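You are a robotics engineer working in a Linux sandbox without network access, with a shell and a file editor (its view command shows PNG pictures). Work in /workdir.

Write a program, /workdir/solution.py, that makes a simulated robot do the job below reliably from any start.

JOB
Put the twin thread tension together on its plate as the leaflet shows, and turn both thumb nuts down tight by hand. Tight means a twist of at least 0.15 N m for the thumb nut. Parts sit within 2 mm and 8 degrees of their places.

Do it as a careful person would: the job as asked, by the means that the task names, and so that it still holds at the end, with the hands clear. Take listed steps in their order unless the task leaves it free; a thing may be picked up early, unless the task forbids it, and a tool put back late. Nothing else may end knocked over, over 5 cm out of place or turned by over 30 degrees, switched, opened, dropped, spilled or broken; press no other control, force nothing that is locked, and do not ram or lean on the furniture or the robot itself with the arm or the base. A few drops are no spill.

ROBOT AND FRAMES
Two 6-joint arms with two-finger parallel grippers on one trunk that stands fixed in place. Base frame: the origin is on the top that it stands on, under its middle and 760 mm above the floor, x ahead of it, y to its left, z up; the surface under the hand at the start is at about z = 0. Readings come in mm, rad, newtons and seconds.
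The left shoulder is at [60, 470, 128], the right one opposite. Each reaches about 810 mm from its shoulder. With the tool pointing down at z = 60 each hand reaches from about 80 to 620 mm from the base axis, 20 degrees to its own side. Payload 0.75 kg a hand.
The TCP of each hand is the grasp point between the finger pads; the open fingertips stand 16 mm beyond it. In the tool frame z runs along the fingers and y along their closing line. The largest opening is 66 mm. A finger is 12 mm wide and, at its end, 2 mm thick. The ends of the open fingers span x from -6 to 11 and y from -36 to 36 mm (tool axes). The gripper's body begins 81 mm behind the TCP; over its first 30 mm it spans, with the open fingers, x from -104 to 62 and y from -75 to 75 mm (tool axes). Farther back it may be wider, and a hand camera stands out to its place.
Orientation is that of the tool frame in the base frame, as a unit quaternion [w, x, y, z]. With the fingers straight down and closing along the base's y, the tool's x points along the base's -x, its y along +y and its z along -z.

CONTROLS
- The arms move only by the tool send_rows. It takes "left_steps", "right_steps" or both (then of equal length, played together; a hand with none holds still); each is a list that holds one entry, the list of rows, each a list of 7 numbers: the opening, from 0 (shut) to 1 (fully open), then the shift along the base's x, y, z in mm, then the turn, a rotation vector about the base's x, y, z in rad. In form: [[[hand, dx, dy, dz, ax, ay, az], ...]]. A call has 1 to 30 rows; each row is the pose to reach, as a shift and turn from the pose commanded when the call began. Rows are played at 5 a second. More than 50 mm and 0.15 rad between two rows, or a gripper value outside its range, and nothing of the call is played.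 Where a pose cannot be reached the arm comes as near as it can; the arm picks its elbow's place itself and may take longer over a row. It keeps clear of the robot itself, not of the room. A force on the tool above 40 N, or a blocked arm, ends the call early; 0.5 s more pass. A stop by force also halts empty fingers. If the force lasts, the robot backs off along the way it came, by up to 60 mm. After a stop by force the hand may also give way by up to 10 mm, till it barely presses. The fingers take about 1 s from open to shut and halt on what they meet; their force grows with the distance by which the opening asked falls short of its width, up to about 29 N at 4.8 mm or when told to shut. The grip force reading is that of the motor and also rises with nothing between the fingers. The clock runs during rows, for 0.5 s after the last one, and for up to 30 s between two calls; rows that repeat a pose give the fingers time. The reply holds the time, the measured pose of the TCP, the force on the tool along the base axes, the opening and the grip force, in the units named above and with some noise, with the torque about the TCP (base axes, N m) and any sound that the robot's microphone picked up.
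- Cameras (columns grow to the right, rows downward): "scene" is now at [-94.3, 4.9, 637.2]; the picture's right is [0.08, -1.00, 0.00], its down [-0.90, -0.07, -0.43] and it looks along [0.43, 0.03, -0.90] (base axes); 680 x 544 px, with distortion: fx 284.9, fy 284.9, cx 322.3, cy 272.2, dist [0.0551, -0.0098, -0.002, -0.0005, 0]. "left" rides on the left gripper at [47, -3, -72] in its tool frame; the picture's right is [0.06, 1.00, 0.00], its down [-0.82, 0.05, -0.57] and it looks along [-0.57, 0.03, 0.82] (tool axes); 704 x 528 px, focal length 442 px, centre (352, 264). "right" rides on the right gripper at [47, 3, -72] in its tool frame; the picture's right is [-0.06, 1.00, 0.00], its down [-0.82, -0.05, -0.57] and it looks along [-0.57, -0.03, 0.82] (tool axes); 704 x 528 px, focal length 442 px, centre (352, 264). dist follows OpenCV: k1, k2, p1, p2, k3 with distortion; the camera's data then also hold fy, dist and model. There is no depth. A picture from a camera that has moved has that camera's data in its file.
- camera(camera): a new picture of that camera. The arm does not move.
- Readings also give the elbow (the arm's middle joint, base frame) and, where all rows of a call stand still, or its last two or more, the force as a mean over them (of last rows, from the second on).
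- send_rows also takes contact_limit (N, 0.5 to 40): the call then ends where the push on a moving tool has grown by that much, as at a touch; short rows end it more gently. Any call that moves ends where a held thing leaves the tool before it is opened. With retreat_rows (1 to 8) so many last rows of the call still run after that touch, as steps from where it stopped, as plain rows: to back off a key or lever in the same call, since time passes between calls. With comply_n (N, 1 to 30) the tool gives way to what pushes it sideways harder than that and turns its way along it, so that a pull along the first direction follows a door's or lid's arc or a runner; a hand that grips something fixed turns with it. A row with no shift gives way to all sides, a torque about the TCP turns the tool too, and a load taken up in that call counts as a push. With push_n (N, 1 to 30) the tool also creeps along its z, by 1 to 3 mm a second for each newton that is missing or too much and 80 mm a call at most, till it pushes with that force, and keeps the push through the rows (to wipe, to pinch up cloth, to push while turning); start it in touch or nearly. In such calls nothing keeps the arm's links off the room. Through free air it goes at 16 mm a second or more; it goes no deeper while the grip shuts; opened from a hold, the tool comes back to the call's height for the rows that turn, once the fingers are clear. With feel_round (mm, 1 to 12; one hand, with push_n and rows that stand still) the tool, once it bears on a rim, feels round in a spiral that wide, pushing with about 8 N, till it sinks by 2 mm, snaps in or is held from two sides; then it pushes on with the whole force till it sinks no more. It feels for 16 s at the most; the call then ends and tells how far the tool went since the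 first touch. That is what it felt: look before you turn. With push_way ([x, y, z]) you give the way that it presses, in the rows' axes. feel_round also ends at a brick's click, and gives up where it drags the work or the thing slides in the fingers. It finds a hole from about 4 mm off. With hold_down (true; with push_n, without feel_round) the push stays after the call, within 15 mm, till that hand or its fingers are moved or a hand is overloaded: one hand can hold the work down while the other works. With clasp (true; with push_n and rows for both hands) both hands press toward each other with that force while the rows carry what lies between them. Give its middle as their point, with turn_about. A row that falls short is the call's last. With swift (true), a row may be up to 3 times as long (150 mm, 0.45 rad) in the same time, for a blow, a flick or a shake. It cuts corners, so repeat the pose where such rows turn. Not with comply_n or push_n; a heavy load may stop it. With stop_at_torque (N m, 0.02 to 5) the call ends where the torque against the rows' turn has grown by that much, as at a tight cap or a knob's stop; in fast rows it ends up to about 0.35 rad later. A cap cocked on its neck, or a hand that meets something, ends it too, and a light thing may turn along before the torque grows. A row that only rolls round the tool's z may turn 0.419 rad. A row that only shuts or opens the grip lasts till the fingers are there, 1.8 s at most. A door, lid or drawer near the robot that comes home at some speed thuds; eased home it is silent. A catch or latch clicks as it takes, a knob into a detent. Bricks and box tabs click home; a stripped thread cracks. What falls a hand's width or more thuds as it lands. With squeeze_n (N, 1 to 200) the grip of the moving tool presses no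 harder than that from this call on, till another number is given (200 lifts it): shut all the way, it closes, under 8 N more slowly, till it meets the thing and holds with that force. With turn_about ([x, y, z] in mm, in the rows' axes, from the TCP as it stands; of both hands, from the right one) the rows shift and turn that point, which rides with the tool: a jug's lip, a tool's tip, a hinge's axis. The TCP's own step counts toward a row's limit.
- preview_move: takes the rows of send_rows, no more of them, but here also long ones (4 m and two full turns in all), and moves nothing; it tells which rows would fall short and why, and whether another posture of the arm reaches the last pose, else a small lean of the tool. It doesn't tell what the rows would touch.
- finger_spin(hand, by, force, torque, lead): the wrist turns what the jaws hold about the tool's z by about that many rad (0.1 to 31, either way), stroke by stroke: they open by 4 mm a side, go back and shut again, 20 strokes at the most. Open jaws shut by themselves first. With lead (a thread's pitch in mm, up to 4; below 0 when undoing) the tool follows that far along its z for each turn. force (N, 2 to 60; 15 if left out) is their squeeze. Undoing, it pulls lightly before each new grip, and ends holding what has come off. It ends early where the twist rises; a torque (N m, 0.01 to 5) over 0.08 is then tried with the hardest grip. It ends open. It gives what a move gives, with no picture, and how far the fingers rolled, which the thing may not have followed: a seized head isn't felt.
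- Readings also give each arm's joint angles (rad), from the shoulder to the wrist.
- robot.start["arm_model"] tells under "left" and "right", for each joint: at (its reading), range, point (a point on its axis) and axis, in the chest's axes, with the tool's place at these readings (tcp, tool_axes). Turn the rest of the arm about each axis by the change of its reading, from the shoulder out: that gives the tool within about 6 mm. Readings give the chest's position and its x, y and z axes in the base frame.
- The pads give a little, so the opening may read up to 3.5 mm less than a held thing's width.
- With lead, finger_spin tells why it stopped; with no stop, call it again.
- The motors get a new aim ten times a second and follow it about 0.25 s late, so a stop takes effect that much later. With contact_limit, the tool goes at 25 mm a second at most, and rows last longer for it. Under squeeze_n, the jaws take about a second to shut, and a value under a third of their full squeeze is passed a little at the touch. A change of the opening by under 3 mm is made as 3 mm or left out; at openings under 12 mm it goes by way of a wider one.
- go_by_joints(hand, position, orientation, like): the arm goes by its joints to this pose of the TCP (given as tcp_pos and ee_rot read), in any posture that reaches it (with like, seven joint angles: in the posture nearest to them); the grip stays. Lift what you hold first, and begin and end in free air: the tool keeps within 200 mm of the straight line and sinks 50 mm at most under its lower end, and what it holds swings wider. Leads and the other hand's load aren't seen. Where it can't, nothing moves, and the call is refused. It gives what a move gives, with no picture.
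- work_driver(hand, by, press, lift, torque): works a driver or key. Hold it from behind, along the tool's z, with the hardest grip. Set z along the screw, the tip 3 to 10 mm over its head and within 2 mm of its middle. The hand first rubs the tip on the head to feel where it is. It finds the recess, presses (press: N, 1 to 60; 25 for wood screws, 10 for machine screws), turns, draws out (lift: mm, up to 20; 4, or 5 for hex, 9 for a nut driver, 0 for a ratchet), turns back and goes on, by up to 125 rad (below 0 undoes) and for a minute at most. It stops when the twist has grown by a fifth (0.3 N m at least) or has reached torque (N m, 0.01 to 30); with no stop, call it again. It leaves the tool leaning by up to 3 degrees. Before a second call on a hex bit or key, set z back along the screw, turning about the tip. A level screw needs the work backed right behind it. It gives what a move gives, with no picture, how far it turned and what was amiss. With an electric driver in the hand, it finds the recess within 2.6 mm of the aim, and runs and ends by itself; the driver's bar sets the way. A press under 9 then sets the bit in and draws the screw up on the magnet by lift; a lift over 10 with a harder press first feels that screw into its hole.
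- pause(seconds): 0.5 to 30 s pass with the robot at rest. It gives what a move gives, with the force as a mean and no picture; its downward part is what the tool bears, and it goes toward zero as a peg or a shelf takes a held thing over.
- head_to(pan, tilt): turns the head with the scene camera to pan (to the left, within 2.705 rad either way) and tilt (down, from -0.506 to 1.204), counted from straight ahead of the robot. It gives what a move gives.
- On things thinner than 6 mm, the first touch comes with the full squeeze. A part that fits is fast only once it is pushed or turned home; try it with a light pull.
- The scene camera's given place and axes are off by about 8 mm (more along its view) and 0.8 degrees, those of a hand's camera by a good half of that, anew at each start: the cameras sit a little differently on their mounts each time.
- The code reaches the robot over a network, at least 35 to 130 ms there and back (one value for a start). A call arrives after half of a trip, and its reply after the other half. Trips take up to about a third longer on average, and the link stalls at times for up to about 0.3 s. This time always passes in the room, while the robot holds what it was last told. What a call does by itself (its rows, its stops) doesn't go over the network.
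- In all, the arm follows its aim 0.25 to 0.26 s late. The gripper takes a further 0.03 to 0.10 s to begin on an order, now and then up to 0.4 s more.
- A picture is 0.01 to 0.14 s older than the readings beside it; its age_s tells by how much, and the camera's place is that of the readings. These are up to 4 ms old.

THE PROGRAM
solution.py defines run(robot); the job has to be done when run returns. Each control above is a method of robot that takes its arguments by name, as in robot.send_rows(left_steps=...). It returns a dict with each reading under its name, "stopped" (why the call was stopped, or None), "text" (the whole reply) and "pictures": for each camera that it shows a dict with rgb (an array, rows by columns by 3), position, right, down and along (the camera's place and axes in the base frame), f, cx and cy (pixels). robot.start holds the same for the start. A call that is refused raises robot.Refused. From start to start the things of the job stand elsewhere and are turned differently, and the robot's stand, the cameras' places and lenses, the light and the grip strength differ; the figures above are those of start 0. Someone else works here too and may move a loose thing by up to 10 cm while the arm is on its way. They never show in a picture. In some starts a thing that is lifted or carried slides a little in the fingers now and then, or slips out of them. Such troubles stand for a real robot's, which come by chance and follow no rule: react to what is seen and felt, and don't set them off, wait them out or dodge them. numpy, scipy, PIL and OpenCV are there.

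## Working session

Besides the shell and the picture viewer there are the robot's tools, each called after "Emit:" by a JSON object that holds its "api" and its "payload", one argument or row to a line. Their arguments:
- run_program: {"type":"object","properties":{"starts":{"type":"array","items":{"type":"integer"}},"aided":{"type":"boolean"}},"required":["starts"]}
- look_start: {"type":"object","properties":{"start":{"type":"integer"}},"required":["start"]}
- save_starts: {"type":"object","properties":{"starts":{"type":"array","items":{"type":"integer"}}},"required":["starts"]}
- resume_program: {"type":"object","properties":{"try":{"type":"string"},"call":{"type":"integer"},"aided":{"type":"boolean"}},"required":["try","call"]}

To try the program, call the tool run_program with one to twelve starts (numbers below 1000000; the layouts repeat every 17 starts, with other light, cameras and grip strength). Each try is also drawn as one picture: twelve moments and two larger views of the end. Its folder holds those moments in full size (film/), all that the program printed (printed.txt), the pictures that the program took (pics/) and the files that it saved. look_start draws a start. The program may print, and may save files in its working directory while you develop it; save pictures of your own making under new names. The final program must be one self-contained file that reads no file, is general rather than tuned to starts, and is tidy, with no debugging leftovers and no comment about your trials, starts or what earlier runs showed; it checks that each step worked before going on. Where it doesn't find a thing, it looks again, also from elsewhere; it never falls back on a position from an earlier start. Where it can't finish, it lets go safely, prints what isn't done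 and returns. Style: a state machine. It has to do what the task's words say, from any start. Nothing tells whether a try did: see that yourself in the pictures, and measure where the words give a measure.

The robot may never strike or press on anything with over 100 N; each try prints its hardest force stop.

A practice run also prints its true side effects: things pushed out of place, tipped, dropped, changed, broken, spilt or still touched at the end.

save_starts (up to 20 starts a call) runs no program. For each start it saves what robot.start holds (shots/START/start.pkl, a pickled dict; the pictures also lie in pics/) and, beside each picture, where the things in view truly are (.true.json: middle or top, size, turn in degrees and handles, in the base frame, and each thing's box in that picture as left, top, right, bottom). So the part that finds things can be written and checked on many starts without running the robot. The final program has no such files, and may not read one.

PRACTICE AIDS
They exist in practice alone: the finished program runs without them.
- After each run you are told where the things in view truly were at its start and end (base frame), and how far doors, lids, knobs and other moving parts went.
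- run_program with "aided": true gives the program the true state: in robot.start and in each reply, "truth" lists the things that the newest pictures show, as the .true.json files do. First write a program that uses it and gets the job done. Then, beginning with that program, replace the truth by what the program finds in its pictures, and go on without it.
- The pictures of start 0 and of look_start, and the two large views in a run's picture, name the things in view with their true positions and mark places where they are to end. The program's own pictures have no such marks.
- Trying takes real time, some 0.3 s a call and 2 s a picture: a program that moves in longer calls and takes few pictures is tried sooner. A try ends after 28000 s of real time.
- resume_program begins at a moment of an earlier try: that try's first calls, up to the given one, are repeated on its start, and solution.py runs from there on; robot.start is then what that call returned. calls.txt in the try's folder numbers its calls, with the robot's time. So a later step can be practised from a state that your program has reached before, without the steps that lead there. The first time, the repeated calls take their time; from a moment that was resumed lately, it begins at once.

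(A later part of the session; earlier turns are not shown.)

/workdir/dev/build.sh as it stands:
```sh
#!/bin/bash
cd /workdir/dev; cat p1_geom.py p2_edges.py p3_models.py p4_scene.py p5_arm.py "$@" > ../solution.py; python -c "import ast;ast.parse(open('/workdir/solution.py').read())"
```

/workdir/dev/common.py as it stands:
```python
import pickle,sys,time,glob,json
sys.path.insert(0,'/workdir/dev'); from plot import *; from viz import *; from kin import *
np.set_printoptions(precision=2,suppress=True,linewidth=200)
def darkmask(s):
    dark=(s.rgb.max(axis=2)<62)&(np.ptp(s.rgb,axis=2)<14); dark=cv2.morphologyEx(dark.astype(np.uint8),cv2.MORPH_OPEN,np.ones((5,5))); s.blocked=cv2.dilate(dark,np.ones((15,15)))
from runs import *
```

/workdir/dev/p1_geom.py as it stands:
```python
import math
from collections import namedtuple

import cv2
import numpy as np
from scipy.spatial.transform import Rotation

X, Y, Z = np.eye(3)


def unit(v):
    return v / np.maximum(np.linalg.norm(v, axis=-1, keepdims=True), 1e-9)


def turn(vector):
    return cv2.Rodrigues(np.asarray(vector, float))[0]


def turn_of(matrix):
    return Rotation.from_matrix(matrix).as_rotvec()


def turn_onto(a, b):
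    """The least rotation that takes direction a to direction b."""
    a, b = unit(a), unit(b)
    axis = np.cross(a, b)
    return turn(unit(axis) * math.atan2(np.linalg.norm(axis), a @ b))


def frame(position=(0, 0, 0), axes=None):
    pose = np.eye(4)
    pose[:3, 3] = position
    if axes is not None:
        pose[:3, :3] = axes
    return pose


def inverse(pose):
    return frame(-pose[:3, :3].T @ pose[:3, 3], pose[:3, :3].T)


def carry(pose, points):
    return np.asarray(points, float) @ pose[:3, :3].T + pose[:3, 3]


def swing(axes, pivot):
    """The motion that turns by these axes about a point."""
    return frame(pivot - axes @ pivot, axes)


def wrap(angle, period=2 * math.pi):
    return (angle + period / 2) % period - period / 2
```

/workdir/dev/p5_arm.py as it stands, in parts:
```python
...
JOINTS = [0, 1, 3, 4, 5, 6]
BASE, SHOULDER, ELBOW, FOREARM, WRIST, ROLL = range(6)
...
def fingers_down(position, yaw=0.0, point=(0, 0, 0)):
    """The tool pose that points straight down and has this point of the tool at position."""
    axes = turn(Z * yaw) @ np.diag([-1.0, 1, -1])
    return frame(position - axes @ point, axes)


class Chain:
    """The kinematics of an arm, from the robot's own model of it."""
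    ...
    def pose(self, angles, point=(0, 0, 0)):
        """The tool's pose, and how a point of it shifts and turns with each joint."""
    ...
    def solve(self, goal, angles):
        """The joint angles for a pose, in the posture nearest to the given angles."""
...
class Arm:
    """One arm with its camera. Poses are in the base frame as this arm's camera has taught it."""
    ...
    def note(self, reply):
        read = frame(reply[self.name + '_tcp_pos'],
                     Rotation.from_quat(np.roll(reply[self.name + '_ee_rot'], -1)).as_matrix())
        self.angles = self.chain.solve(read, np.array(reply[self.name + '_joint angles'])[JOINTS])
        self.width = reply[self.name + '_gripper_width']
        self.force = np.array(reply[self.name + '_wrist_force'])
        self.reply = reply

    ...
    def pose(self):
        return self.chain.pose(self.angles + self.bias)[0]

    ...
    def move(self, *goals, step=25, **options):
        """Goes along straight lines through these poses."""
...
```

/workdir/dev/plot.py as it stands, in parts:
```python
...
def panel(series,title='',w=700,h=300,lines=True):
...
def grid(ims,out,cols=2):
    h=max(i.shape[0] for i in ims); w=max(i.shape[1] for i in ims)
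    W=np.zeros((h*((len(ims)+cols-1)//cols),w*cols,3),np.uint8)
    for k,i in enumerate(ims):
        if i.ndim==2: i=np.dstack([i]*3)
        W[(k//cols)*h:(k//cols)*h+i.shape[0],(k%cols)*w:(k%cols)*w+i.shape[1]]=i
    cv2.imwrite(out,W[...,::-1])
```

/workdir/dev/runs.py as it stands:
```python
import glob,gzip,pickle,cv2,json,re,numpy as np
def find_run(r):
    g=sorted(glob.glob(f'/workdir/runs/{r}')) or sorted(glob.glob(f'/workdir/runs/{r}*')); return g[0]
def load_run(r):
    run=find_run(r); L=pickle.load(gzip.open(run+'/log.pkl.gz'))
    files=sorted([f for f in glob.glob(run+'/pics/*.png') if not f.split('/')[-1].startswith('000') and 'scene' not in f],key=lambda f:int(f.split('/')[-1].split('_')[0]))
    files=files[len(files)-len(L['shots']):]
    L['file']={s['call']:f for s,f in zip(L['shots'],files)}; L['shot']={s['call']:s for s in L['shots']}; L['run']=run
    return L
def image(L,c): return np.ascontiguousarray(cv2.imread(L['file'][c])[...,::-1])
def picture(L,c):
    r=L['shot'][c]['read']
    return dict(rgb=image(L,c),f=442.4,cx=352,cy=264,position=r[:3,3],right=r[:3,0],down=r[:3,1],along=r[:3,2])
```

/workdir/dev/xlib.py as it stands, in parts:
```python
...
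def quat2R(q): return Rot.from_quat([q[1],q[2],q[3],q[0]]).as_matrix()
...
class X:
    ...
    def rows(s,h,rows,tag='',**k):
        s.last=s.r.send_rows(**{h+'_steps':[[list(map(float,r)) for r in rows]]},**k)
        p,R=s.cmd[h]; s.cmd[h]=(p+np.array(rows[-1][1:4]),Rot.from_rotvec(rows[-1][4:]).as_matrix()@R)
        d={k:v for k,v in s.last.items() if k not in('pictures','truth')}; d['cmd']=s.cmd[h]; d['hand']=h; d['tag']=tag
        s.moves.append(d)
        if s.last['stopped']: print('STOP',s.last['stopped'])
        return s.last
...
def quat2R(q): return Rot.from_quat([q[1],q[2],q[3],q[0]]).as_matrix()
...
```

View /tmp/a.png

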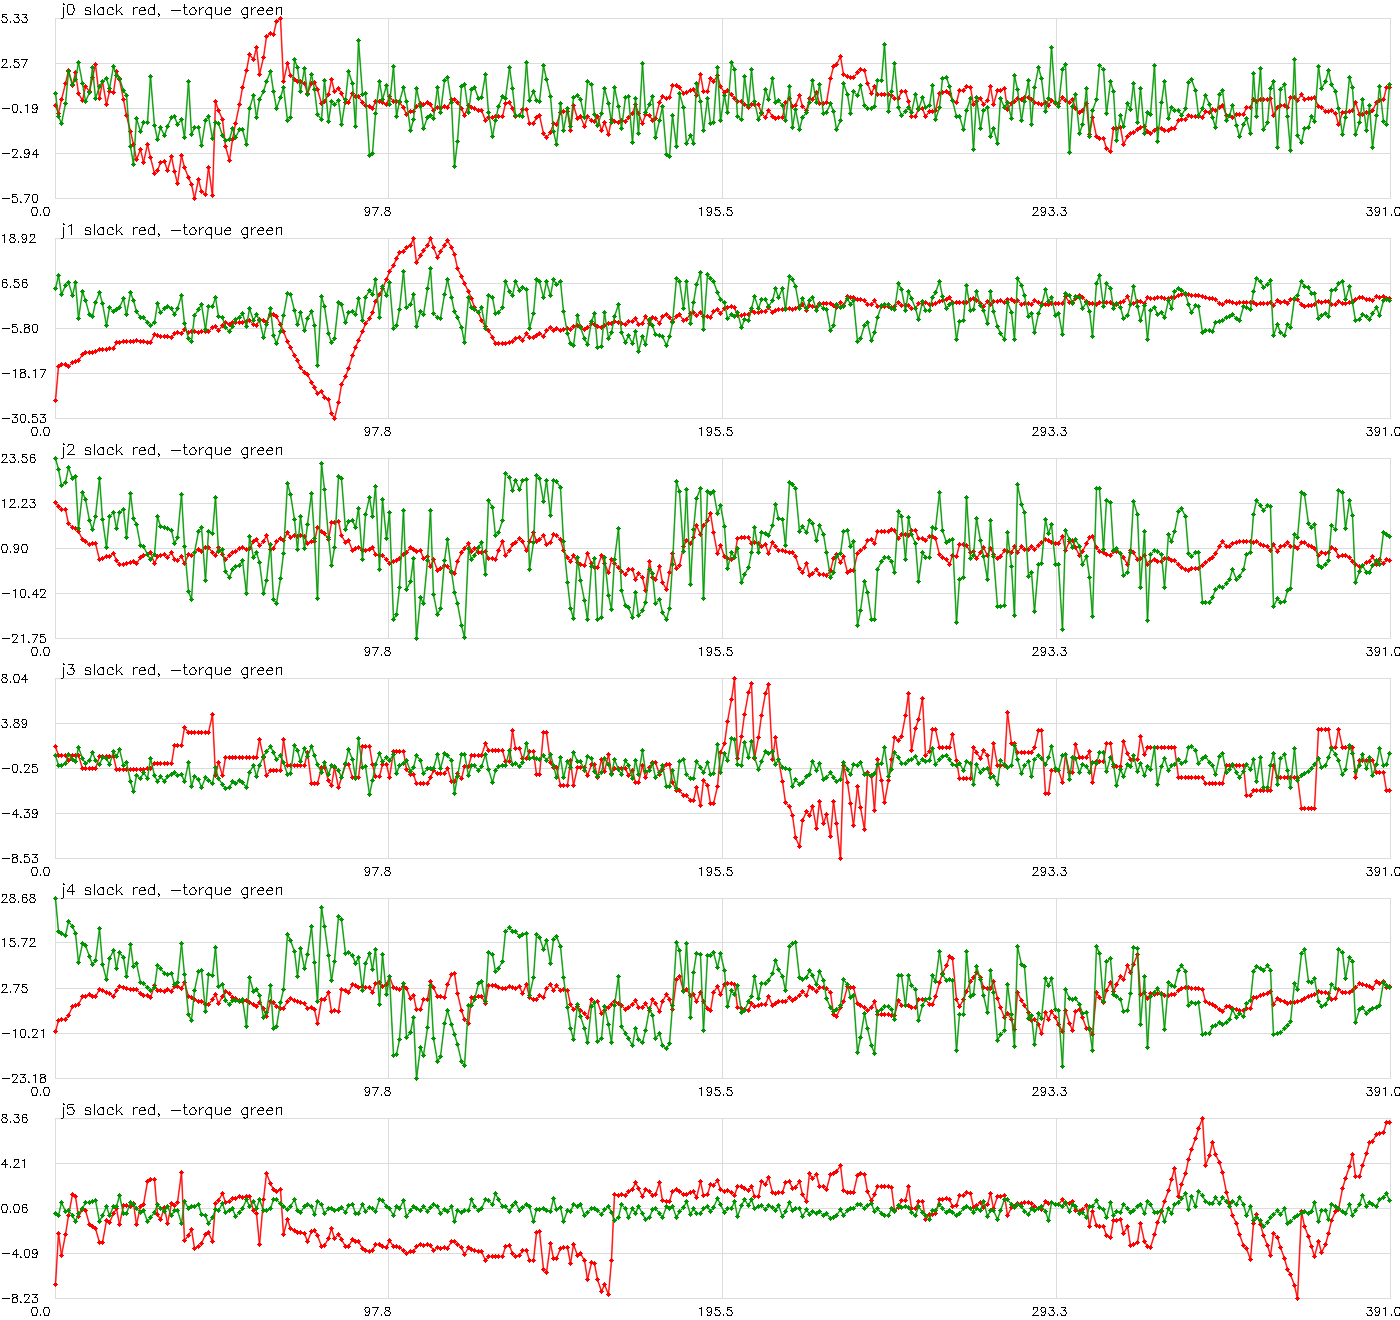

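```bash
cd /workdir; cat > dev/e6.py <<'EOF'


import pickle
def run(robot):
    rng = np.random.default_rng(int(robot.start['left_tcp_pos'][0] * 10))
    arms = [Arm(robot, 'left', 1), Arm(robot, 'right', -1)]
    park = lambda a: fingers_down(np.array([220, a.side * 370, 200.]))
    for a in arms: a.move(park(a))
    out = []
    P = np.array([3., 0, 13])
    def send(a, deltas, rest=1):
        start = a.chain.pose(a.angles + a.slack)[0]; rows = []
        q0, s0 = a.angles, a.slack
        for d in deltas:
            aim = a.chain.pose(q0 + s0 + d)[0]
            rows.append([0.5, *(aim[:3, 3] - start[:3, 3]), *turn_of(aim[:3, :3] @ start[:3, :3].T)])
        a.note(robot.send_rows(**{a.name + '_steps': [np.array(rows + rows[-1:] * rest).tolist()]}))
        a.slack = np.clip(s0 + deltas[-1] - (a.angles - q0), -H, H)
    H = np.array([2, 16, 10, 3, 6, 2]) / 1000
    for a in arms:
        a.opening = 33
        for trial in range(20):
            mode = trial % 5; relax = (trial // 5) % 2
            c = np.array([rng.uniform(210, 270), a.side * 36 + rng.uniform(-30, 30), 135.])
            goal = fingers_down(c, 0, P)
            a.move(frame(Z * 20) @ goal, goal)
            errs = []
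            for it in range(10):
                miss = c - carry(a.pose, P); errs.append(miss)
                if np.linalg.norm(miss[:2]) < 0.4: break
                J = a.chain.pose(a.angles, P)[1]
                joints = [[BASE, WRIST], [FOREARM, WRIST], [BASE, ELBOW], [BASE, WRIST], [BASE, WRIST]][mode]
                dq = np.zeros(6); dq[joints] = np.linalg.solve(J[np.ix_([0, 1], joints)], miss[:2])
                dq[np.linalg.norm(J[:2] * dq, axis=0) < 0.2] = 0
                sg = np.sign(dq)
                if mode <= 2: send(a, [dq + sg * H - a.slack])
                elif mode == 3: send(a, [dq + sg * H * 2.2 - a.slack, dq + sg * H * 0.3 - a.slack])
                else: send(a, [dq - sg * (H + 0.015 * (np.arange(6) == WRIST) + 0.005) - a.slack] * 2 + [dq + sg * H * 0.7 - a.slack])
            p0 = carry(a.pose, P); seq = []
            for k in range(3):
                J = a.chain.pose(a.angles, P)[1]
                dq = np.zeros(6); dq[SHOULDER] = -3 / J[2, SHOULDER]
                d = dq + np.sign(dq) * (H - a.slack)
                if relax: d = dq + np.sign(dq) * H - a.slack
                q0 = a.angles
                send(a, [d]); seq.append((carry(a.pose, P) - p0, a.angles - q0))
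            out.append(dict(arm=a.name, mode=mode, relax=relax, errs=errs, seq=seq, J=J))
        p0 = a.pose[:3, 3]; hold = []
        for k in range(6):
            send(a, [np.zeros(6)]); hold.append(a.pose[:3, 3] - p0)
        print(np.round(hold, 2).tolist())
        a.move(park(a))
    pickle.dump(out, open('fine.pkl', 'wb'))
EOF
dev/build.sh e6.py
```

```text
(no output)
```

Emit:
{"api": "run_program", "payload": {
  "starts": [0,5,7,13]
}}

```text
start 0: the program ran to its end; ended at 524 s after 421 calls; force stops 0; side effects: none; picture: runs/008_start0/film.png
truly, at the start (base frame, mm): felt pad middle [163.0, 237.0, 24.0], turned -92.0 degrees; tension disc middle [165.0, 307.0, 24.0], turned -92.0 degrees; tension disc middle [233.0, 235.0, 24.0], turned -92.0 degrees; tension spring middle [235.0, 305.0, 33.0], turned -92.0 degrees; felt pad middle [263.0, -183.0, 24.0], turned -76.0 degrees; tension disc middle [178.0, -133.0, 24.0], turned -76.0 degrees; tension disc middle [246.0, -115.0, 24.0], turned -76.0 degrees; tension spring middle [195.0, -200.0, 33.0], turned -76.0 degrees; thumb nut middle [133.0, 111.0, 8.0], turned 0.0 degrees; thumb nut middle [153.0, -292.0, 8.0], turned 61.0 degrees; leaflet middle [457.0, 20.0, 133.0], turned -99.0 degrees; peg board middle [220.0, -158.0, 14.0], turned -76.0 degrees; peg board middle [199.0, 271.0, 14.0], turned -92.0 degrees
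truly, at the end (base frame, mm): felt pad middle [163.0, 237.0, 24.0], turned -92.0 degrees; tension disc middle [165.0, 307.0, 24.0], turned -92.0 degrees; tension disc middle [233.0, 235.0, 24.0], turned -92.0 degrees; tension spring middle [235.0, 305.0, 33.0], turned -92.0 degrees; felt pad middle [263.0, -183.0, 24.0], turned -76.0 degrees; tension disc middle [178.0, -133.0, 24.0], turned -76.0 degrees; tension disc middle [246.0, -115.0, 24.0], turned -76.0 degrees; tension spring middle [195.0, -200.0, 33.0], turned -76.0 degrees; thumb nut middle [133.0, 111.0, 8.0], turned 0.0 degrees; thumb nut middle [153.0, -292.0, 8.0], turned 61.0 degrees; peg board middle [199.0, 271.0, 14.0], turned -92.0 degrees; peg board middle [220.0, -158.0, 14.0], turned -76.0 degrees; large red heel lift middle [187.0, -630.0, 23.0], turned -90.0 degrees; leaflet middle [399.0, -640.0, 133.0], turned -90.0 degrees; large brown heel lift middle [185.0, -720.0, 23.0], turned -90.0 degrees; lift board middle [188.0, -720.0, 10.0], turned -90.0 degrees
[[-0.1, 0.0, -0.3], [-0.1, 0.1, -0.5], [0.0, 0.1, -0.5], [-0.5, -0.1, -0.8], [-0.5, -0.0, -1.0], [-0.6, -0.1, -1.1]]
[[-0.1, 0.0, -0.3], [0.0, 0.0, -0.3], [-0.1, 0.0, -0.6], [0.0, -0.2, -1.2], [-0.0, -0.2, -1.4], [-0.1, -0.3, -1.6]]

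start 5: the program ran to its end; ended at 476 s after 387 calls; force stops 0; side effects: none; picture: runs/008_start5/film.png
truly, at the start (base frame, mm): felt pad middle [268.0, 154.0, 24.0], turned -102.0 degrees; tension disc middle [283.0, 222.0, 24.0], turned -102.0 degrees; tension disc middle [336.0, 139.0, 24.0], turned -102.0 degrees; tension spring middle [351.0, 207.0, 33.0], turned -102.0 degrees; felt pad middle [332.0, -276.0, 24.0], turned -80.0 degrees; tension disc middle [250.0, -219.0, 24.0], turned -80.0 degrees; tension disc middle [319.0, -207.0, 24.0], turned -80.0 degrees; tension spring middle [263.0, -288.0, 33.0], turned -80.0 degrees; thumb nut middle [301.0, 305.0, 8.0], turned 85.0 degrees; thumb nut middle [93.0, -340.0, 8.0], turned 176.0 degrees; peg board middle [310.0, 180.0, 14.0], turned -102.0 degrees; leaflet middle [525.0, 36.0, 133.0], turned -94.0 degrees; peg board middle [291.0, -247.0, 14.0], turned -80.0 degrees
truly, at the end (base frame, mm): felt pad middle [268.0, 154.0, 24.0], turned -102.0 degrees; tension disc middle [283.0, 222.0, 24.0], turned -102.0 degrees; tension disc middle [336.0, 139.0, 24.0], turned -102.0 degrees; tension spring middle [351.0, 207.0, 33.0], turned -102.0 degrees; felt pad middle [332.0, -276.0, 24.0], turned -80.0 degrees; tension disc middle [250.0, -219.0, 24.0], turned -80.0 degrees; tension disc middle [319.0, -207.0, 24.0], turned -80.0 degrees; tension spring middle [263.0, -288.0, 33.0], turned -80.0 degrees; thumb nut middle [301.0, 305.0, 8.0], turned 85.0 degrees; thumb nut middle [93.0, -340.0, 8.0], turned 176.0 degrees; peg board middle [291.0, -247.0, 14.0], turned -80.0 degrees; peg board middle [310.0, 180.0, 14.0], turned -102.0 degrees; large red heel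 lift middle [237.0, -730.0, 23.0], turned -90.0 degrees; leaflet middle [449.0, -740.0, 133.0], turned -90.0 degrees
[[-0.2, -0.1, -0.1], [-0.2, -0.1, -0.2], [-0.3, -0.1, -0.3], [-0.3, -0.2, -0.5], [-0.6, -0.2, -0.8], [-0.6, -0.2, -0.9]]
[[-0.0, -0.1, -0.3], [0.1, -0.2, -1.6], [0.2, -0.2, -1.8], [0.2, -0.3, -2.0], [0.1, -0.3, -2.1], [0.1, -0.3, -2.2]]

start 7: the program ran to its end; ended at 501 s after 434 calls; force stops 0; side effects: none; picture: runs/008_start7/film.png
truly, at the start (base frame, mm): felt pad middle [155.0, 216.0, 24.0], turned -85.0 degrees; tension disc middle [149.0, 286.0, 24.0], turned -85.0 degrees; tension disc middle [225.0, 222.0, 24.0], turned -85.0 degrees; tension spring middle [219.0, 291.0, 33.0], turned -85.0 degrees; felt pad middle [262.0, -271.0, 24.0], turned -113.0 degrees; tension disc middle [225.0, -179.0, 24.0], turned -113.0 degrees; tension disc middle [289.0, -206.0, 24.0], turned -113.0 degrees; tension spring middle [198.0, -244.0, 33.0], turned -113.0 degrees; thumb nut middle [29.0, 294.0, 8.0], turned 90.0 degrees; thumb nut middle [89.0, -217.0, 8.0], turned -49.0 degrees; leaflet middle [479.0, 141.0, 133.0], turned -84.0 degrees; peg board middle [243.0, -225.0, 14.0], turned -113.0 degrees; peg board middle [187.0, 254.0, 14.0], turned -85.0 degrees
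truly, at the end (base frame, mm): felt pad middle [155.0, 216.0, 24.0], turned -85.0 degrees; tension disc middle [149.0, 286.0, 24.0], turned -85.0 degrees; tension disc middle [225.0, 222.0, 24.0], turned -85.0 degrees; tension spring middle [219.0, 291.0, 33.0], turned -85.0 degrees; felt pad middle [262.0, -271.0, 24.0], turned -113.0 degrees; tension disc middle [225.0, -179.0, 24.0], turned -113.0 degrees; tension disc middle [289.0, -206.0, 24.0], turned -113.0 degrees; tension spring middle [198.0, -244.0, 33.0], turned -113.0 degrees; thumb nut middle [29.0, 294.0, 8.0], turned 90.0 degrees; thumb nut middle [89.0, -217.0, 8.0], turned -49.0 degrees; peg board middle [187.0, 254.0, 14.0], turned -85.0 degrees; peg board middle [243.0, -225.0, 14.0], turned -113.0 degrees; large red heel lift middle [187.0, -630.0, 23.0], turned -90.0 degrees; leaflet middle [399.0, -640.0, 133.0], turned -90.0 degrees; leaflet middle [479.0, 141.0, 133.0], turned -84.0 degrees; lift board middle [188.0, -720.0, 10.0], turned -90.0 degrees
[[0.0, 0.0, -0.2], [-0.1, -0.0, -0.3], [-0.2, 0.1, -0.5], [-0.1, -0.0, -0.7], [-0.2, -0.0, -0.8], [-0.2, -0.0, -1.0]]
[[-0.1, -0.1, -0.4], [-0.1, 0.0, -0.6], [-0.2, -0.1, -0.9], [-0.3, -0.1, -1.1], [-0.5, -0.3, -1.5], [-0.6, -0.3, -1.7]]

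start 13: the program ran to its end; ended at 443 s after 373 calls; force stops 0; side effects: none; picture: runs/008_start13/film.png
truly, at the start (base frame, mm): felt pad middle [219.0, 263.0, 24.0], turned -104.0 degrees; tension disc middle [236.0, 331.0, 24.0], turned -104.0 degrees; tension disc middle [287.0, 247.0, 24.0], turned -104.0 degrees; tension spring middle [304.0, 315.0, 33.0], turned -104.0 degrees; felt pad middle [312.0, -207.0, 24.0], turned -105.0 degrees; tension disc middle [263.0, -120.0, 24.0], turned -105.0 degrees; tension disc middle [330.0, -139.0, 24.0], turned -105.0 degrees; tension spring middle [244.0, -188.0, 33.0], turned -105.0 degrees; thumb nut middle [162.0, 123.0, 8.0], turned -88.0 degrees; thumb nut middle [68.0, -247.0, 8.0], turned 87.0 degrees; peg board middle [287.0, -164.0, 14.0], turned -105.0 degrees; leaflet middle [521.0, 83.0, 133.0], turned -96.0 degrees; peg board middle [261.0, 289.0, 14.0], turned -104.0 degrees
truly, at the end (base frame, mm): felt pad middle [219.0, 263.0, 24.0], turned -104.0 degrees; tension disc middle [236.0, 331.0, 24.0], turned -104.0 degrees; tension disc middle [287.0, 247.0, 24.0], turned -104.0 degrees; tension spring middle [304.0, 315.0, 33.0], turned -104.0 degrees; felt pad middle [312.0, -207.0, 24.0], turned -105.0 degrees; tension disc middle [263.0, -120.0, 24.0], turned -105.0 degrees; tension disc middle [330.0, -139.0, 24.0], turned -105.0 degrees; tension spring middle [244.0, -188.0, 33.0], turned -105.0 degrees; thumb nut middle [162.0, 123.0, 8.0], turned -88.0 degrees; thumb nut middle [68.0, -247.0, 8.0], turned 87.0 degrees; peg board middle [261.0, 289.0, 14.0], turned -104.0 degrees; peg board middle [287.0, -164.0, 14.0], turned -105.0 degrees; large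 red heel lift middle [237.0, -630.0, 23.0], turned -90.0 degrees; leaflet middle [449.0, -640.0, 133.0], turned -90.0 degrees; large brown heel lift middle [235.0, -720.0, 23.0], turned -90.0 degrees; lift board middle [238.0, -720.0, 10.0], turned -90.0 degrees
[[0.0, 0.0, -0.1], [-0.1, -0.1, -0.2], [-0.1, -0.1, -0.2], [-0.1, -0.2, -0.3], [-0.1, -0.2, -0.4], [-0.2, -0.3, -0.5]]
[[0.0, -0.1, -0.2], [-0.1, -0.1, -0.3], [-0.1, -0.1, -0.5], [-0.3, -0.5, -0.8], [-0.3, -0.5, -0.9], [-0.3, -0.5, -1.1]]
```

```bash
cd /workdir; cat > /tmp/t12.py <<'EOF'
exec(open('dev/common.py').read())
R=[dict(r,st=f) for f in sorted(glob.glob(f'runs/{sys.argv[1]}_*/fine.pkl')) for r in pickle.load(open(f,'rb'))]
for m in sorted(set(r['mode'] for r in R)):
    n=[len(r['errs'])-1 for r in R if r['mode']==m]
    print('mode',m,'iters',sorted(n),np.mean(n), 'err by iter',[round(float(np.median([np.linalg.norm(r['errs'][min(k,len(r['errs'])-1)][:2]) for r in R if r['mode']==m])),2) for k in range(5)])
for x in (0,1):
    for k in range(3):
        d=np.array([r['seq'][k][0] for r in R if r['relax']==x]); J=np.array([r['J'][:3,1] for r in R if r['relax']==x])
        lat=np.linalg.norm(d[:,:2],axis=1)
        dq=np.array([r['seq'][k][1] for r in R if r['relax']==x])*1000
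        print('relax',x,'step',k,'z pct',np.percentile(d[:,2],[5,25,50,75,95]),'lat pct',np.percentile(lat,[50,75,90,100]),'dq sd',dq.std(0))
EOF
python /tmp/t12.py 008
```

```text
mode 0 iters [1, 1, 1, 1, 2, 2, 2, 2, 2, 3, 3, 3, 3, 4, 5, 6, 6, 6, 7, 7, 7, 7, 8, 9, 9, 9, 9, 9, 9, 9, 9, 9] 5.3125 err by iter [1.84, 0.89, 0.66, 0.64, 0.52]
mode 1 iters [0, 1, 1, 1, 1, 1, 2, 2, 3, 3, 3, 3, 3, 3, 4, 4, 4, 5, 5, 5, 6, 6, 6, 6, 7, 7, 7, 7, 9, 9, 9, 9] 4.4375 err by iter [1.86, 0.71, 0.66, 0.61, 0.37]
mode 2 iters [0, 0, 1, 1, 2, 2, 2, 3, 4, 4, 5, 5, 5, 5, 7, 8, 9, 9, 9, 9, 9, 9, 9, 9, 9, 9, 9, 9, 9, 9, 9, 9] 6.1875 err by iter [1.96, 1.22, 0.86, 0.84, 0.91]
mode 3 iters [0, 0, 1, 1, 1, 1, 2, 2, 2, 2, 3, 3, 3, 4, 4, 5, 6, 6, 7, 7, 7, 8, 9, 9, 9, 9, 9, 9, 9, 9, 9, 9] 5.15625 err by iter [1.55, 0.9, 0.74, 0.82, 0.49]
mode 4 iters [1, 1, 1, 1, 3, 3, 4, 4, 4, 4, 5, 5, 5, 6, 6, 7, 7, 7, 7, 8, 8, 9, 9, 9, 9, 9, 9, 9, 9, 9, 9, 9] 6.125 err by iter [1.77, 1.15, 1.1, 1.2, 0.72]
relax 0 step 0 z pct [-8.72 -5.92 -4.15 -1.09 -0.19] lat pct [0.8  1.24 1.55 2.71] dq sd [1.22 5.72 4.45 2.25 4.63 1.51]
relax 0 step 1 z pct [-15.21 -11.7   -7.48  -3.85  -1.38] lat pct [1.01 1.46 1.92 3.21] dq sd [0.6  4.76 2.75 1.31 2.54 0.96]
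relax 0 step 2 z pct [-21.43 -16.76 -10.47  -7.46  -4.17] lat pct [1.22 1.71 2.1  3.58] dq sd [0.56 3.6  1.82 1.19 2.41 1.08]
relax 1 step 0 z pct [-7.29 -5.36 -2.29 -1.01 -0.01] lat pct [0.6  1.02 1.25 2.69] dq sd [0.92 5.19 3.77 1.63 3.13 1.48]
relax 1 step 1 z pct [-15.02 -10.3   -5.77  -3.56  -1.58] lat pct [0.98 1.67 2.42 3.97] dq sd [0.59 4.41 3.48 1.38 3.13 1.09]
relax 1 step 2 z pct [-22.66 -15.34  -9.66  -7.24  -4.15] lat pct [1.42 2.36 3.94 6.64] dq sd [0.69 4.08 3.74 1.3  2.96 1.18]
```

```bash
cd /workdir; cat > /tmp/t13.py <<'EOF'
exec(open('dev/common.py').read())
R=[dict(r,st=f) for f in sorted(glob.glob(f'runs/008_*/fine.pkl')) for r in pickle.load(open(f,'rb'))]
for x in (0,1):
  for modes in ((0,1,3,4),(2,)):
    for k in range(3):
        S=[r for r in R if r['relax']==x and r['mode'] in modes]
        dq=np.array([r['seq'][k][1] for r in S])*1000
        print('relax',x,modes,'step',k,'mean',dq.mean(0),'sd',dq.std(0),'corr e-w %.2f s-e %.2f s-w %.2f'%(np.corrcoef(dq[:,2],dq[:,4])[0,1],np.corrcoef(dq[:,1],dq[:,2])[0,1],np.corrcoef(dq[:,1],dq[:,4])[0,1]))
print(R[0]['J'])
for r in R[:20]:
    print(r['mode'],r['relax'],len(r['errs']),[np.round(s[1]*1000).astype(int).tolist() for s in r['seq']],r['seq'][2][0])
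for r in R[40:50]: print(r['mode'],np.round(r['errs'],1).tolist())
EOF
python /tmp/t13.py
```

```text
relax 0 (0, 1, 3, 4) step 0 mean [ 0.19  5.85  3.21 -0.3  -3.68  0.05] sd [1.12 5.81 4.13 2.21 5.   1.38] corr e-w -0.72 s-e -0.15 s-w -0.07
relax 0 (0, 1, 3, 4) step 1 mean [-0.11  7.22  1.36  0.45 -0.78 -0.26] sd [0.64 4.5  2.6  1.36 2.66 1.  ] corr e-w -0.70 s-e -0.05 s-w -0.02
relax 0 (0, 1, 3, 4) step 2 mean [-0.07  8.27  0.63  0.08 -0.19 -0.  ] sd [0.56 3.59 1.59 1.08 2.26 1.09] corr e-w -0.76 s-e -0.15 s-w 0.10
relax 0 (2,) step 0 mean [-0.09  7.86  1.97  0.6  -2.38  0.42] sd [1.54 5.04 5.45 2.26 2.39 1.9 ] corr e-w -0.41 s-e -0.34 s-w -0.01
relax 0 (2,) step 1 mean [-0.17  9.73 -0.37  0.44 -0.19 -0.19] sd [0.42 5.2  2.9  1.07 1.93 0.74] corr e-w -0.75 s-e -0.52 s-w 0.42
relax 0 (2,) step 2 mean [-0.01  9.34  0.82 -0.2  -0.74 -0.25] sd [0.55 3.47 2.54 1.52 2.9  0.97] corr e-w -0.86 s-e -0.47 s-w 0.49
relax 1 (0, 1, 3, 4) step 0 mean [ 0.03  4.27  3.3   0.01 -2.44 -0.21] sd [0.99 5.24 3.99 1.7  3.13 1.53] corr e-w -0.66 s-e -0.13 s-w -0.04
relax 1 (0, 1, 3, 4) step 1 mean [ 0.11  6.76  2.79 -0.17 -1.99  0.25] sd [0.6  4.43 3.47 1.45 3.16 1.12] corr e-w -0.69 s-e -0.30 s-w 0.14
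relax 1 (0, 1, 3, 4) step 2 mean [ 0.16  7.66  3.62 -0.17 -2.23  0.11] sd [0.69 4.03 3.97 1.25 3.14 1.18] corr e-w -0.70 s-e -0.33 s-w 0.28
relax 1 (2,) step 0 mean [ 0.14  6.85  1.4   0.05 -2.91  0.5 ] sd [0.55 4.43 2.06 1.3  3.11 1.12] corr e-w -0.67 s-e 0.22 s-w 0.03
relax 1 (2,) step 1 mean [ 0.08  6.84  1.59 -0.17 -2.53 -0.29] sd [0.53 4.37 3.37 1.08 2.96 0.87] corr e-w -0.85 s-e -0.18 s-w 0.23
relax 1 (2,) step 2 mean [-0.21  8.56  1.23  0.34 -1.75 -0.26] sd [0.62 4.18 1.54 1.41 2.03 1.11] corr e-w -0.44 s-e -0.25 s-w 0.33
[[-421.52   -6.52 -113.66 -189.84  -90.45   -0.04]
 [-196.9    13.84  241.29  -89.71  192.48   -2.87]
 [  -0.   -465.24 -291.05    1.47    4.     -0.04]
 [   0.      0.9     0.9    -0.42    0.91    0.  ]
 [   0.      0.43    0.43    0.89    0.43   -0.01]
 [  -1.      0.      0.      0.18    0.01    1.  ]]
0 0 4 [[0, 10, 16, -2, -14, 0], [-1, 9, 1, 2, 0, -1], [0, 8, 1, 1, -2, 0]] [ -0.48   1.64 -18.06]
1 0 7 [[1, -1, 2, 2, -5, 0], [-1, 4, 0, 2, -3, -1], [1, 7, 1, -3, 0, 2]] [-0.13 -0.85 -5.29]
2 0 10 [[3, 8, 4, -2, -2, 5], [0, 9, 3, -1, -1, 0], [1, 8, 0, 0, 2, 1]] [ -1.93   0.76 -13.16]
3 0 10 [[1, 8, 1, -1, -2, -1], [0, 8, 1, 0, -2, 0], [0, 8, 0, 1, 1, 2]] [ -0.2    0.09 -12.06]
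4 0 10 [[1, 13, 5, -3, 0, -1], [-1, 9, 2, 1, 2, -1], [1, 9, 1, -1, -2, 1]] [ -0.95   2.2  -17.35]
0 1 10 [[0, -1, 6, 1, -6, 0], [0, 2, 1, 2, -1, -1], [0, 0, 5, 0, -5, 0]] [-0.53 -0.03 -3.59]
1 1 1 [[0, -2, 8, 3, -7, 2], [0, 6, 3, 0, -2, 1], [-1, 7, 4, 1, -4, -1]] [-1.1   0.72 -9.37]
2 1 10 [[0, 0, 4, 0, -10, 0], [0, 4, 1, 1, -3, 0], [0, 3, 1, -1, -3, 0]] [ 0.5  -1.23 -5.  ]
3 1 3 [[0, 11, 3, -2, -4, -1], [1, 10, 5, 1, -6, 1], [0, 10, 3, 1, -4, 0]] [ -0.03  -0.26 -19.06]
4 1 8 [[-1, 0, 1, 1, 2, -1], [0, 4, -1, -1, 4, 0], [0, 0, 1, 0, -1, 0]] [ 0.05  1.5  -1.88]
0 0 8 [[1, 11, 4, -1, -7, 1], [0, 13, 3, 0, 1, 0], [0, 13, 1, 0, -1, 0]] [ -0.66   0.57 -20.35]
1 0 8 [[0, 0, 2, -3, -1, 1], [0, 1, 0, 0, -1, 0], [-1, 4, 0, 0, 0, -1]] [ 0.3   0.58 -3.  ]
2 0 3 [[0, 1, -1, 3, -1, 2], [1, 2, 0, -3, -1, -1], [0, 8, 2, -1, -3, 0]] [-0.03 -0.7  -5.79]
3 0 9 [[0, 4, 1, 2, 0, -1], [1, 2, 6, -3, -2, 2], [-1, 10, 0, 2, 0, -2]] [-0.83  1.63 -8.96]
4 0 10 [[0, 13, 1, 0, -1, 0], [-1, 13, 0, 1, 2, -1], [0, 12, 1, 0, -1, 0]] [ -0.18   1.49 -18.44]
0 1 10 [[-1, 10, 7, 0, -8, -1], [1, 14, 4, 0, -8, 1], [0, 12, 6, 1, -5, 0]] [ -0.18   0.39 -22.65]
1 1 5 [[0, 13, 3, -2, -6, 0], [0, 15, 4, -1, -2, 0], [1, 16, 4, -2, -3, 3]] [  0.24   0.94 -25.05]
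2 1 6 [[1, 1, 2, -1, -6, 1], [0, 1, 0, 0, -1, 0], [1, -1, 3, -4, -4, 2]] [ 0.58 -0.83 -2.52]
3 1 4 [[-1, -1, 1, 1, -3, -3], [0, 3, 0, 1, 0, 0], [0, 8, 1, 1, -1, 0]] [-0.28  0.01 -5.48]
4 1 9 [[1, 5, 1, -1, 0, 1], [-1, 5, 1, 2, -1, -1], [1, 6, 2, -3, -2, 2]] [-0.68  0.21 -8.28]
0 [[-0.7, -1.3, 4.4], [0.7, 0.6, 9.2], [1.1, -1.2, 12.2], [1.1, -1.2, 12.5], [-0.7, -0.7, 15.0], [-0.5, -0.1, 16.3], [0.2, -1.0, 19.5], [-0.2, 0.2, 21.3]]
1 [[1.6, -1.3, 17.4], [0.5, -0.2, 18.2], [0.5, -0.2, 18.2], [-0.6, -0.3, 18.4], [1.0, 0.3, 19.0], [-0.1, 0.0, 18.7]]
2 [[1.0, -1.0, 2.7], [0.3, -0.7, 3.2], [-0.6, 1.5, 0.1], [-0.1, 0.1, 3.2]]
3 [[-0.4, -0.5, 1.8], [0.4, 0.8, 2.8], [-0.3, -0.4, 2.8], [0.3, 1.2, 3.4], [-0.2, -1.0, 3.2], [-0.0, 1.5, 3.6], [0.1, -1.1, 3.8], [0.1, -0.2, 6.0]]
4 [[1.5, -1.2, 20.7], [0.4, -1.1, 20.9], [0.7, -1.1, 20.8], [-0.1, -0.5, 22.0], [0.6, -0.2, 22.1], [1.1, 0.4, 22.1], [-0.2, -0.4, 21.5], [-1.0, -0.6, 21.4], [-1.3, -0.4, 21.4], [-0.1, 0.2, 21.4]]
0 [[0.8, -1.6, -2.5], [-0.2, -0.0, -2.0]]
1 [[1.5, -1.0, 21.2], [-0.5, 0.1, 21.9], [0.4, -0.8, 23.1], [0.4, 0.5, 23.5], [1.2, -1.0, 24.1], [-0.8, -0.5, 25.5], [-0.7, -0.6, 25.5], [1.9, -0.7, 27.1], [-0.4, 0.2, 28.1], [0.7, -1.5, 29.6]]
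2 [[3.7, -1.1, 3.9], [1.6, -1.2, 3.4], [-0.1, 1.7, -1.1], [0.7, -1.9, 3.7], [-0.3, 1.2, -0.8], [0.1, -1.6, 2.8], [-0.4, 1.5, -0.8], [0.3, -1.9, 4.0], [0.6, 0.8, 1.3], [-0.1, -0.9, 3.0]]
3 [[0.3, -0.1, 2.6]]
4 [[0.0, -1.1, 19.1], [-1.3, 0.3, 19.1], [0.7, 0.1, 18.9], [0.7, -0.9, 18.6], [0.7, 0.2, 18.5], [0.5, 0.2, 18.3], [-0.3, -0.2, 18.3]]
```

```bash
cd /workdir; cat > /tmp/t14.py <<'EOF'
exec(open('dev/common.py').read())
for f in ('p1_geom','p2_edges','p3_models','p5_arm'): exec(open(f'dev/{f}.py').read())
L=pickle.load(open('runs/005_start0/log.pkl','rb'))
M=[m for m in L['moves'] if m['hand']=='right']; h='right'
ch=Chain(L['model'][h],np.array([0,0,128.]))
Q=np.array([ch.solve(frame(m[h+'_tcp_pos'],quat2R(m[h+'_ee_rot'])),np.array(m[h+'_joint angles'])[JOINTS]) for m in M])
Qr=np.array([np.array(m[h+'_joint angles'])[JOINTS] for m in M])
A=np.array([ch.solve(frame(*m['cmd']),q) for m,q in zip(M,Q)])
t=np.arange(len(M)); sel=slice(60,200)
ims=[panel([(t[sel],(A[sel,j]-A[60,j])*1000),(t[sel],(Q[sel,j]-Q[60,j])*1000),(t[sel],(Qr[sel,j]-Qr[60,j])*1000)],f'j{j} aim red, from pose green, joint reading blue',1400,330) for j in (1,2,4)]
grid(ims,'/tmp/a.png',1)
EOF
python /tmp/t14.py; cat dev/e3.py
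```

```text
def run(robot):
    x=X(robot)
    c=np.array([237,27,0.])
    x.goto('left',[200,330,220],DOWN)
    h='right'
    K=Kin(robot.start['arm_model'][h],np.array([0,0,128.]))
    x.goto(h,c+[0,-35,180],Rz(0.5)@DOWN,hold=2)
    x.goto(h,c+[0,-35,130],Rz(0.5)@DOWN,hold=2)
    q=K.ik(*x.cmd[h],np.array(x.last[h+'_joint angles'])[[0,1,3,4,5,6]])
    def goq(qs,tag):
        p0,R0=x.cmd[h]; rows=[]
        for q in qs:
            p,R,_=K.fk(q); rows.append([1,*(p-p0),*Rot.from_matrix(R@R0.T).as_rotvec()])
        x.rows(h,rows,tag=tag); x.moves[-1]['qc']=np.array(qs[-1])
    sg=np.array([1,-1,1,1,1,1.])
    for j in range(6):
        st=[0.001,0.002,0.002,0.002,0.002,0.001][j]
        for s,n in ((1,18),(-1,32),(1,14)):
            for k in range(n):
                q=q.copy(); q[j]+=s*st*sg[j]
                goq([q],f'ramp{j}')
    for k in range(6):
        x.last=robot.pause(seconds=1.0); d={k:v for k,v in x.last.items() if k!='pictures'}; d.update(hand=h,tag='pause',qc=q,cmd=x.cmd[h]); x.moves.append(d)
    x.save()
```

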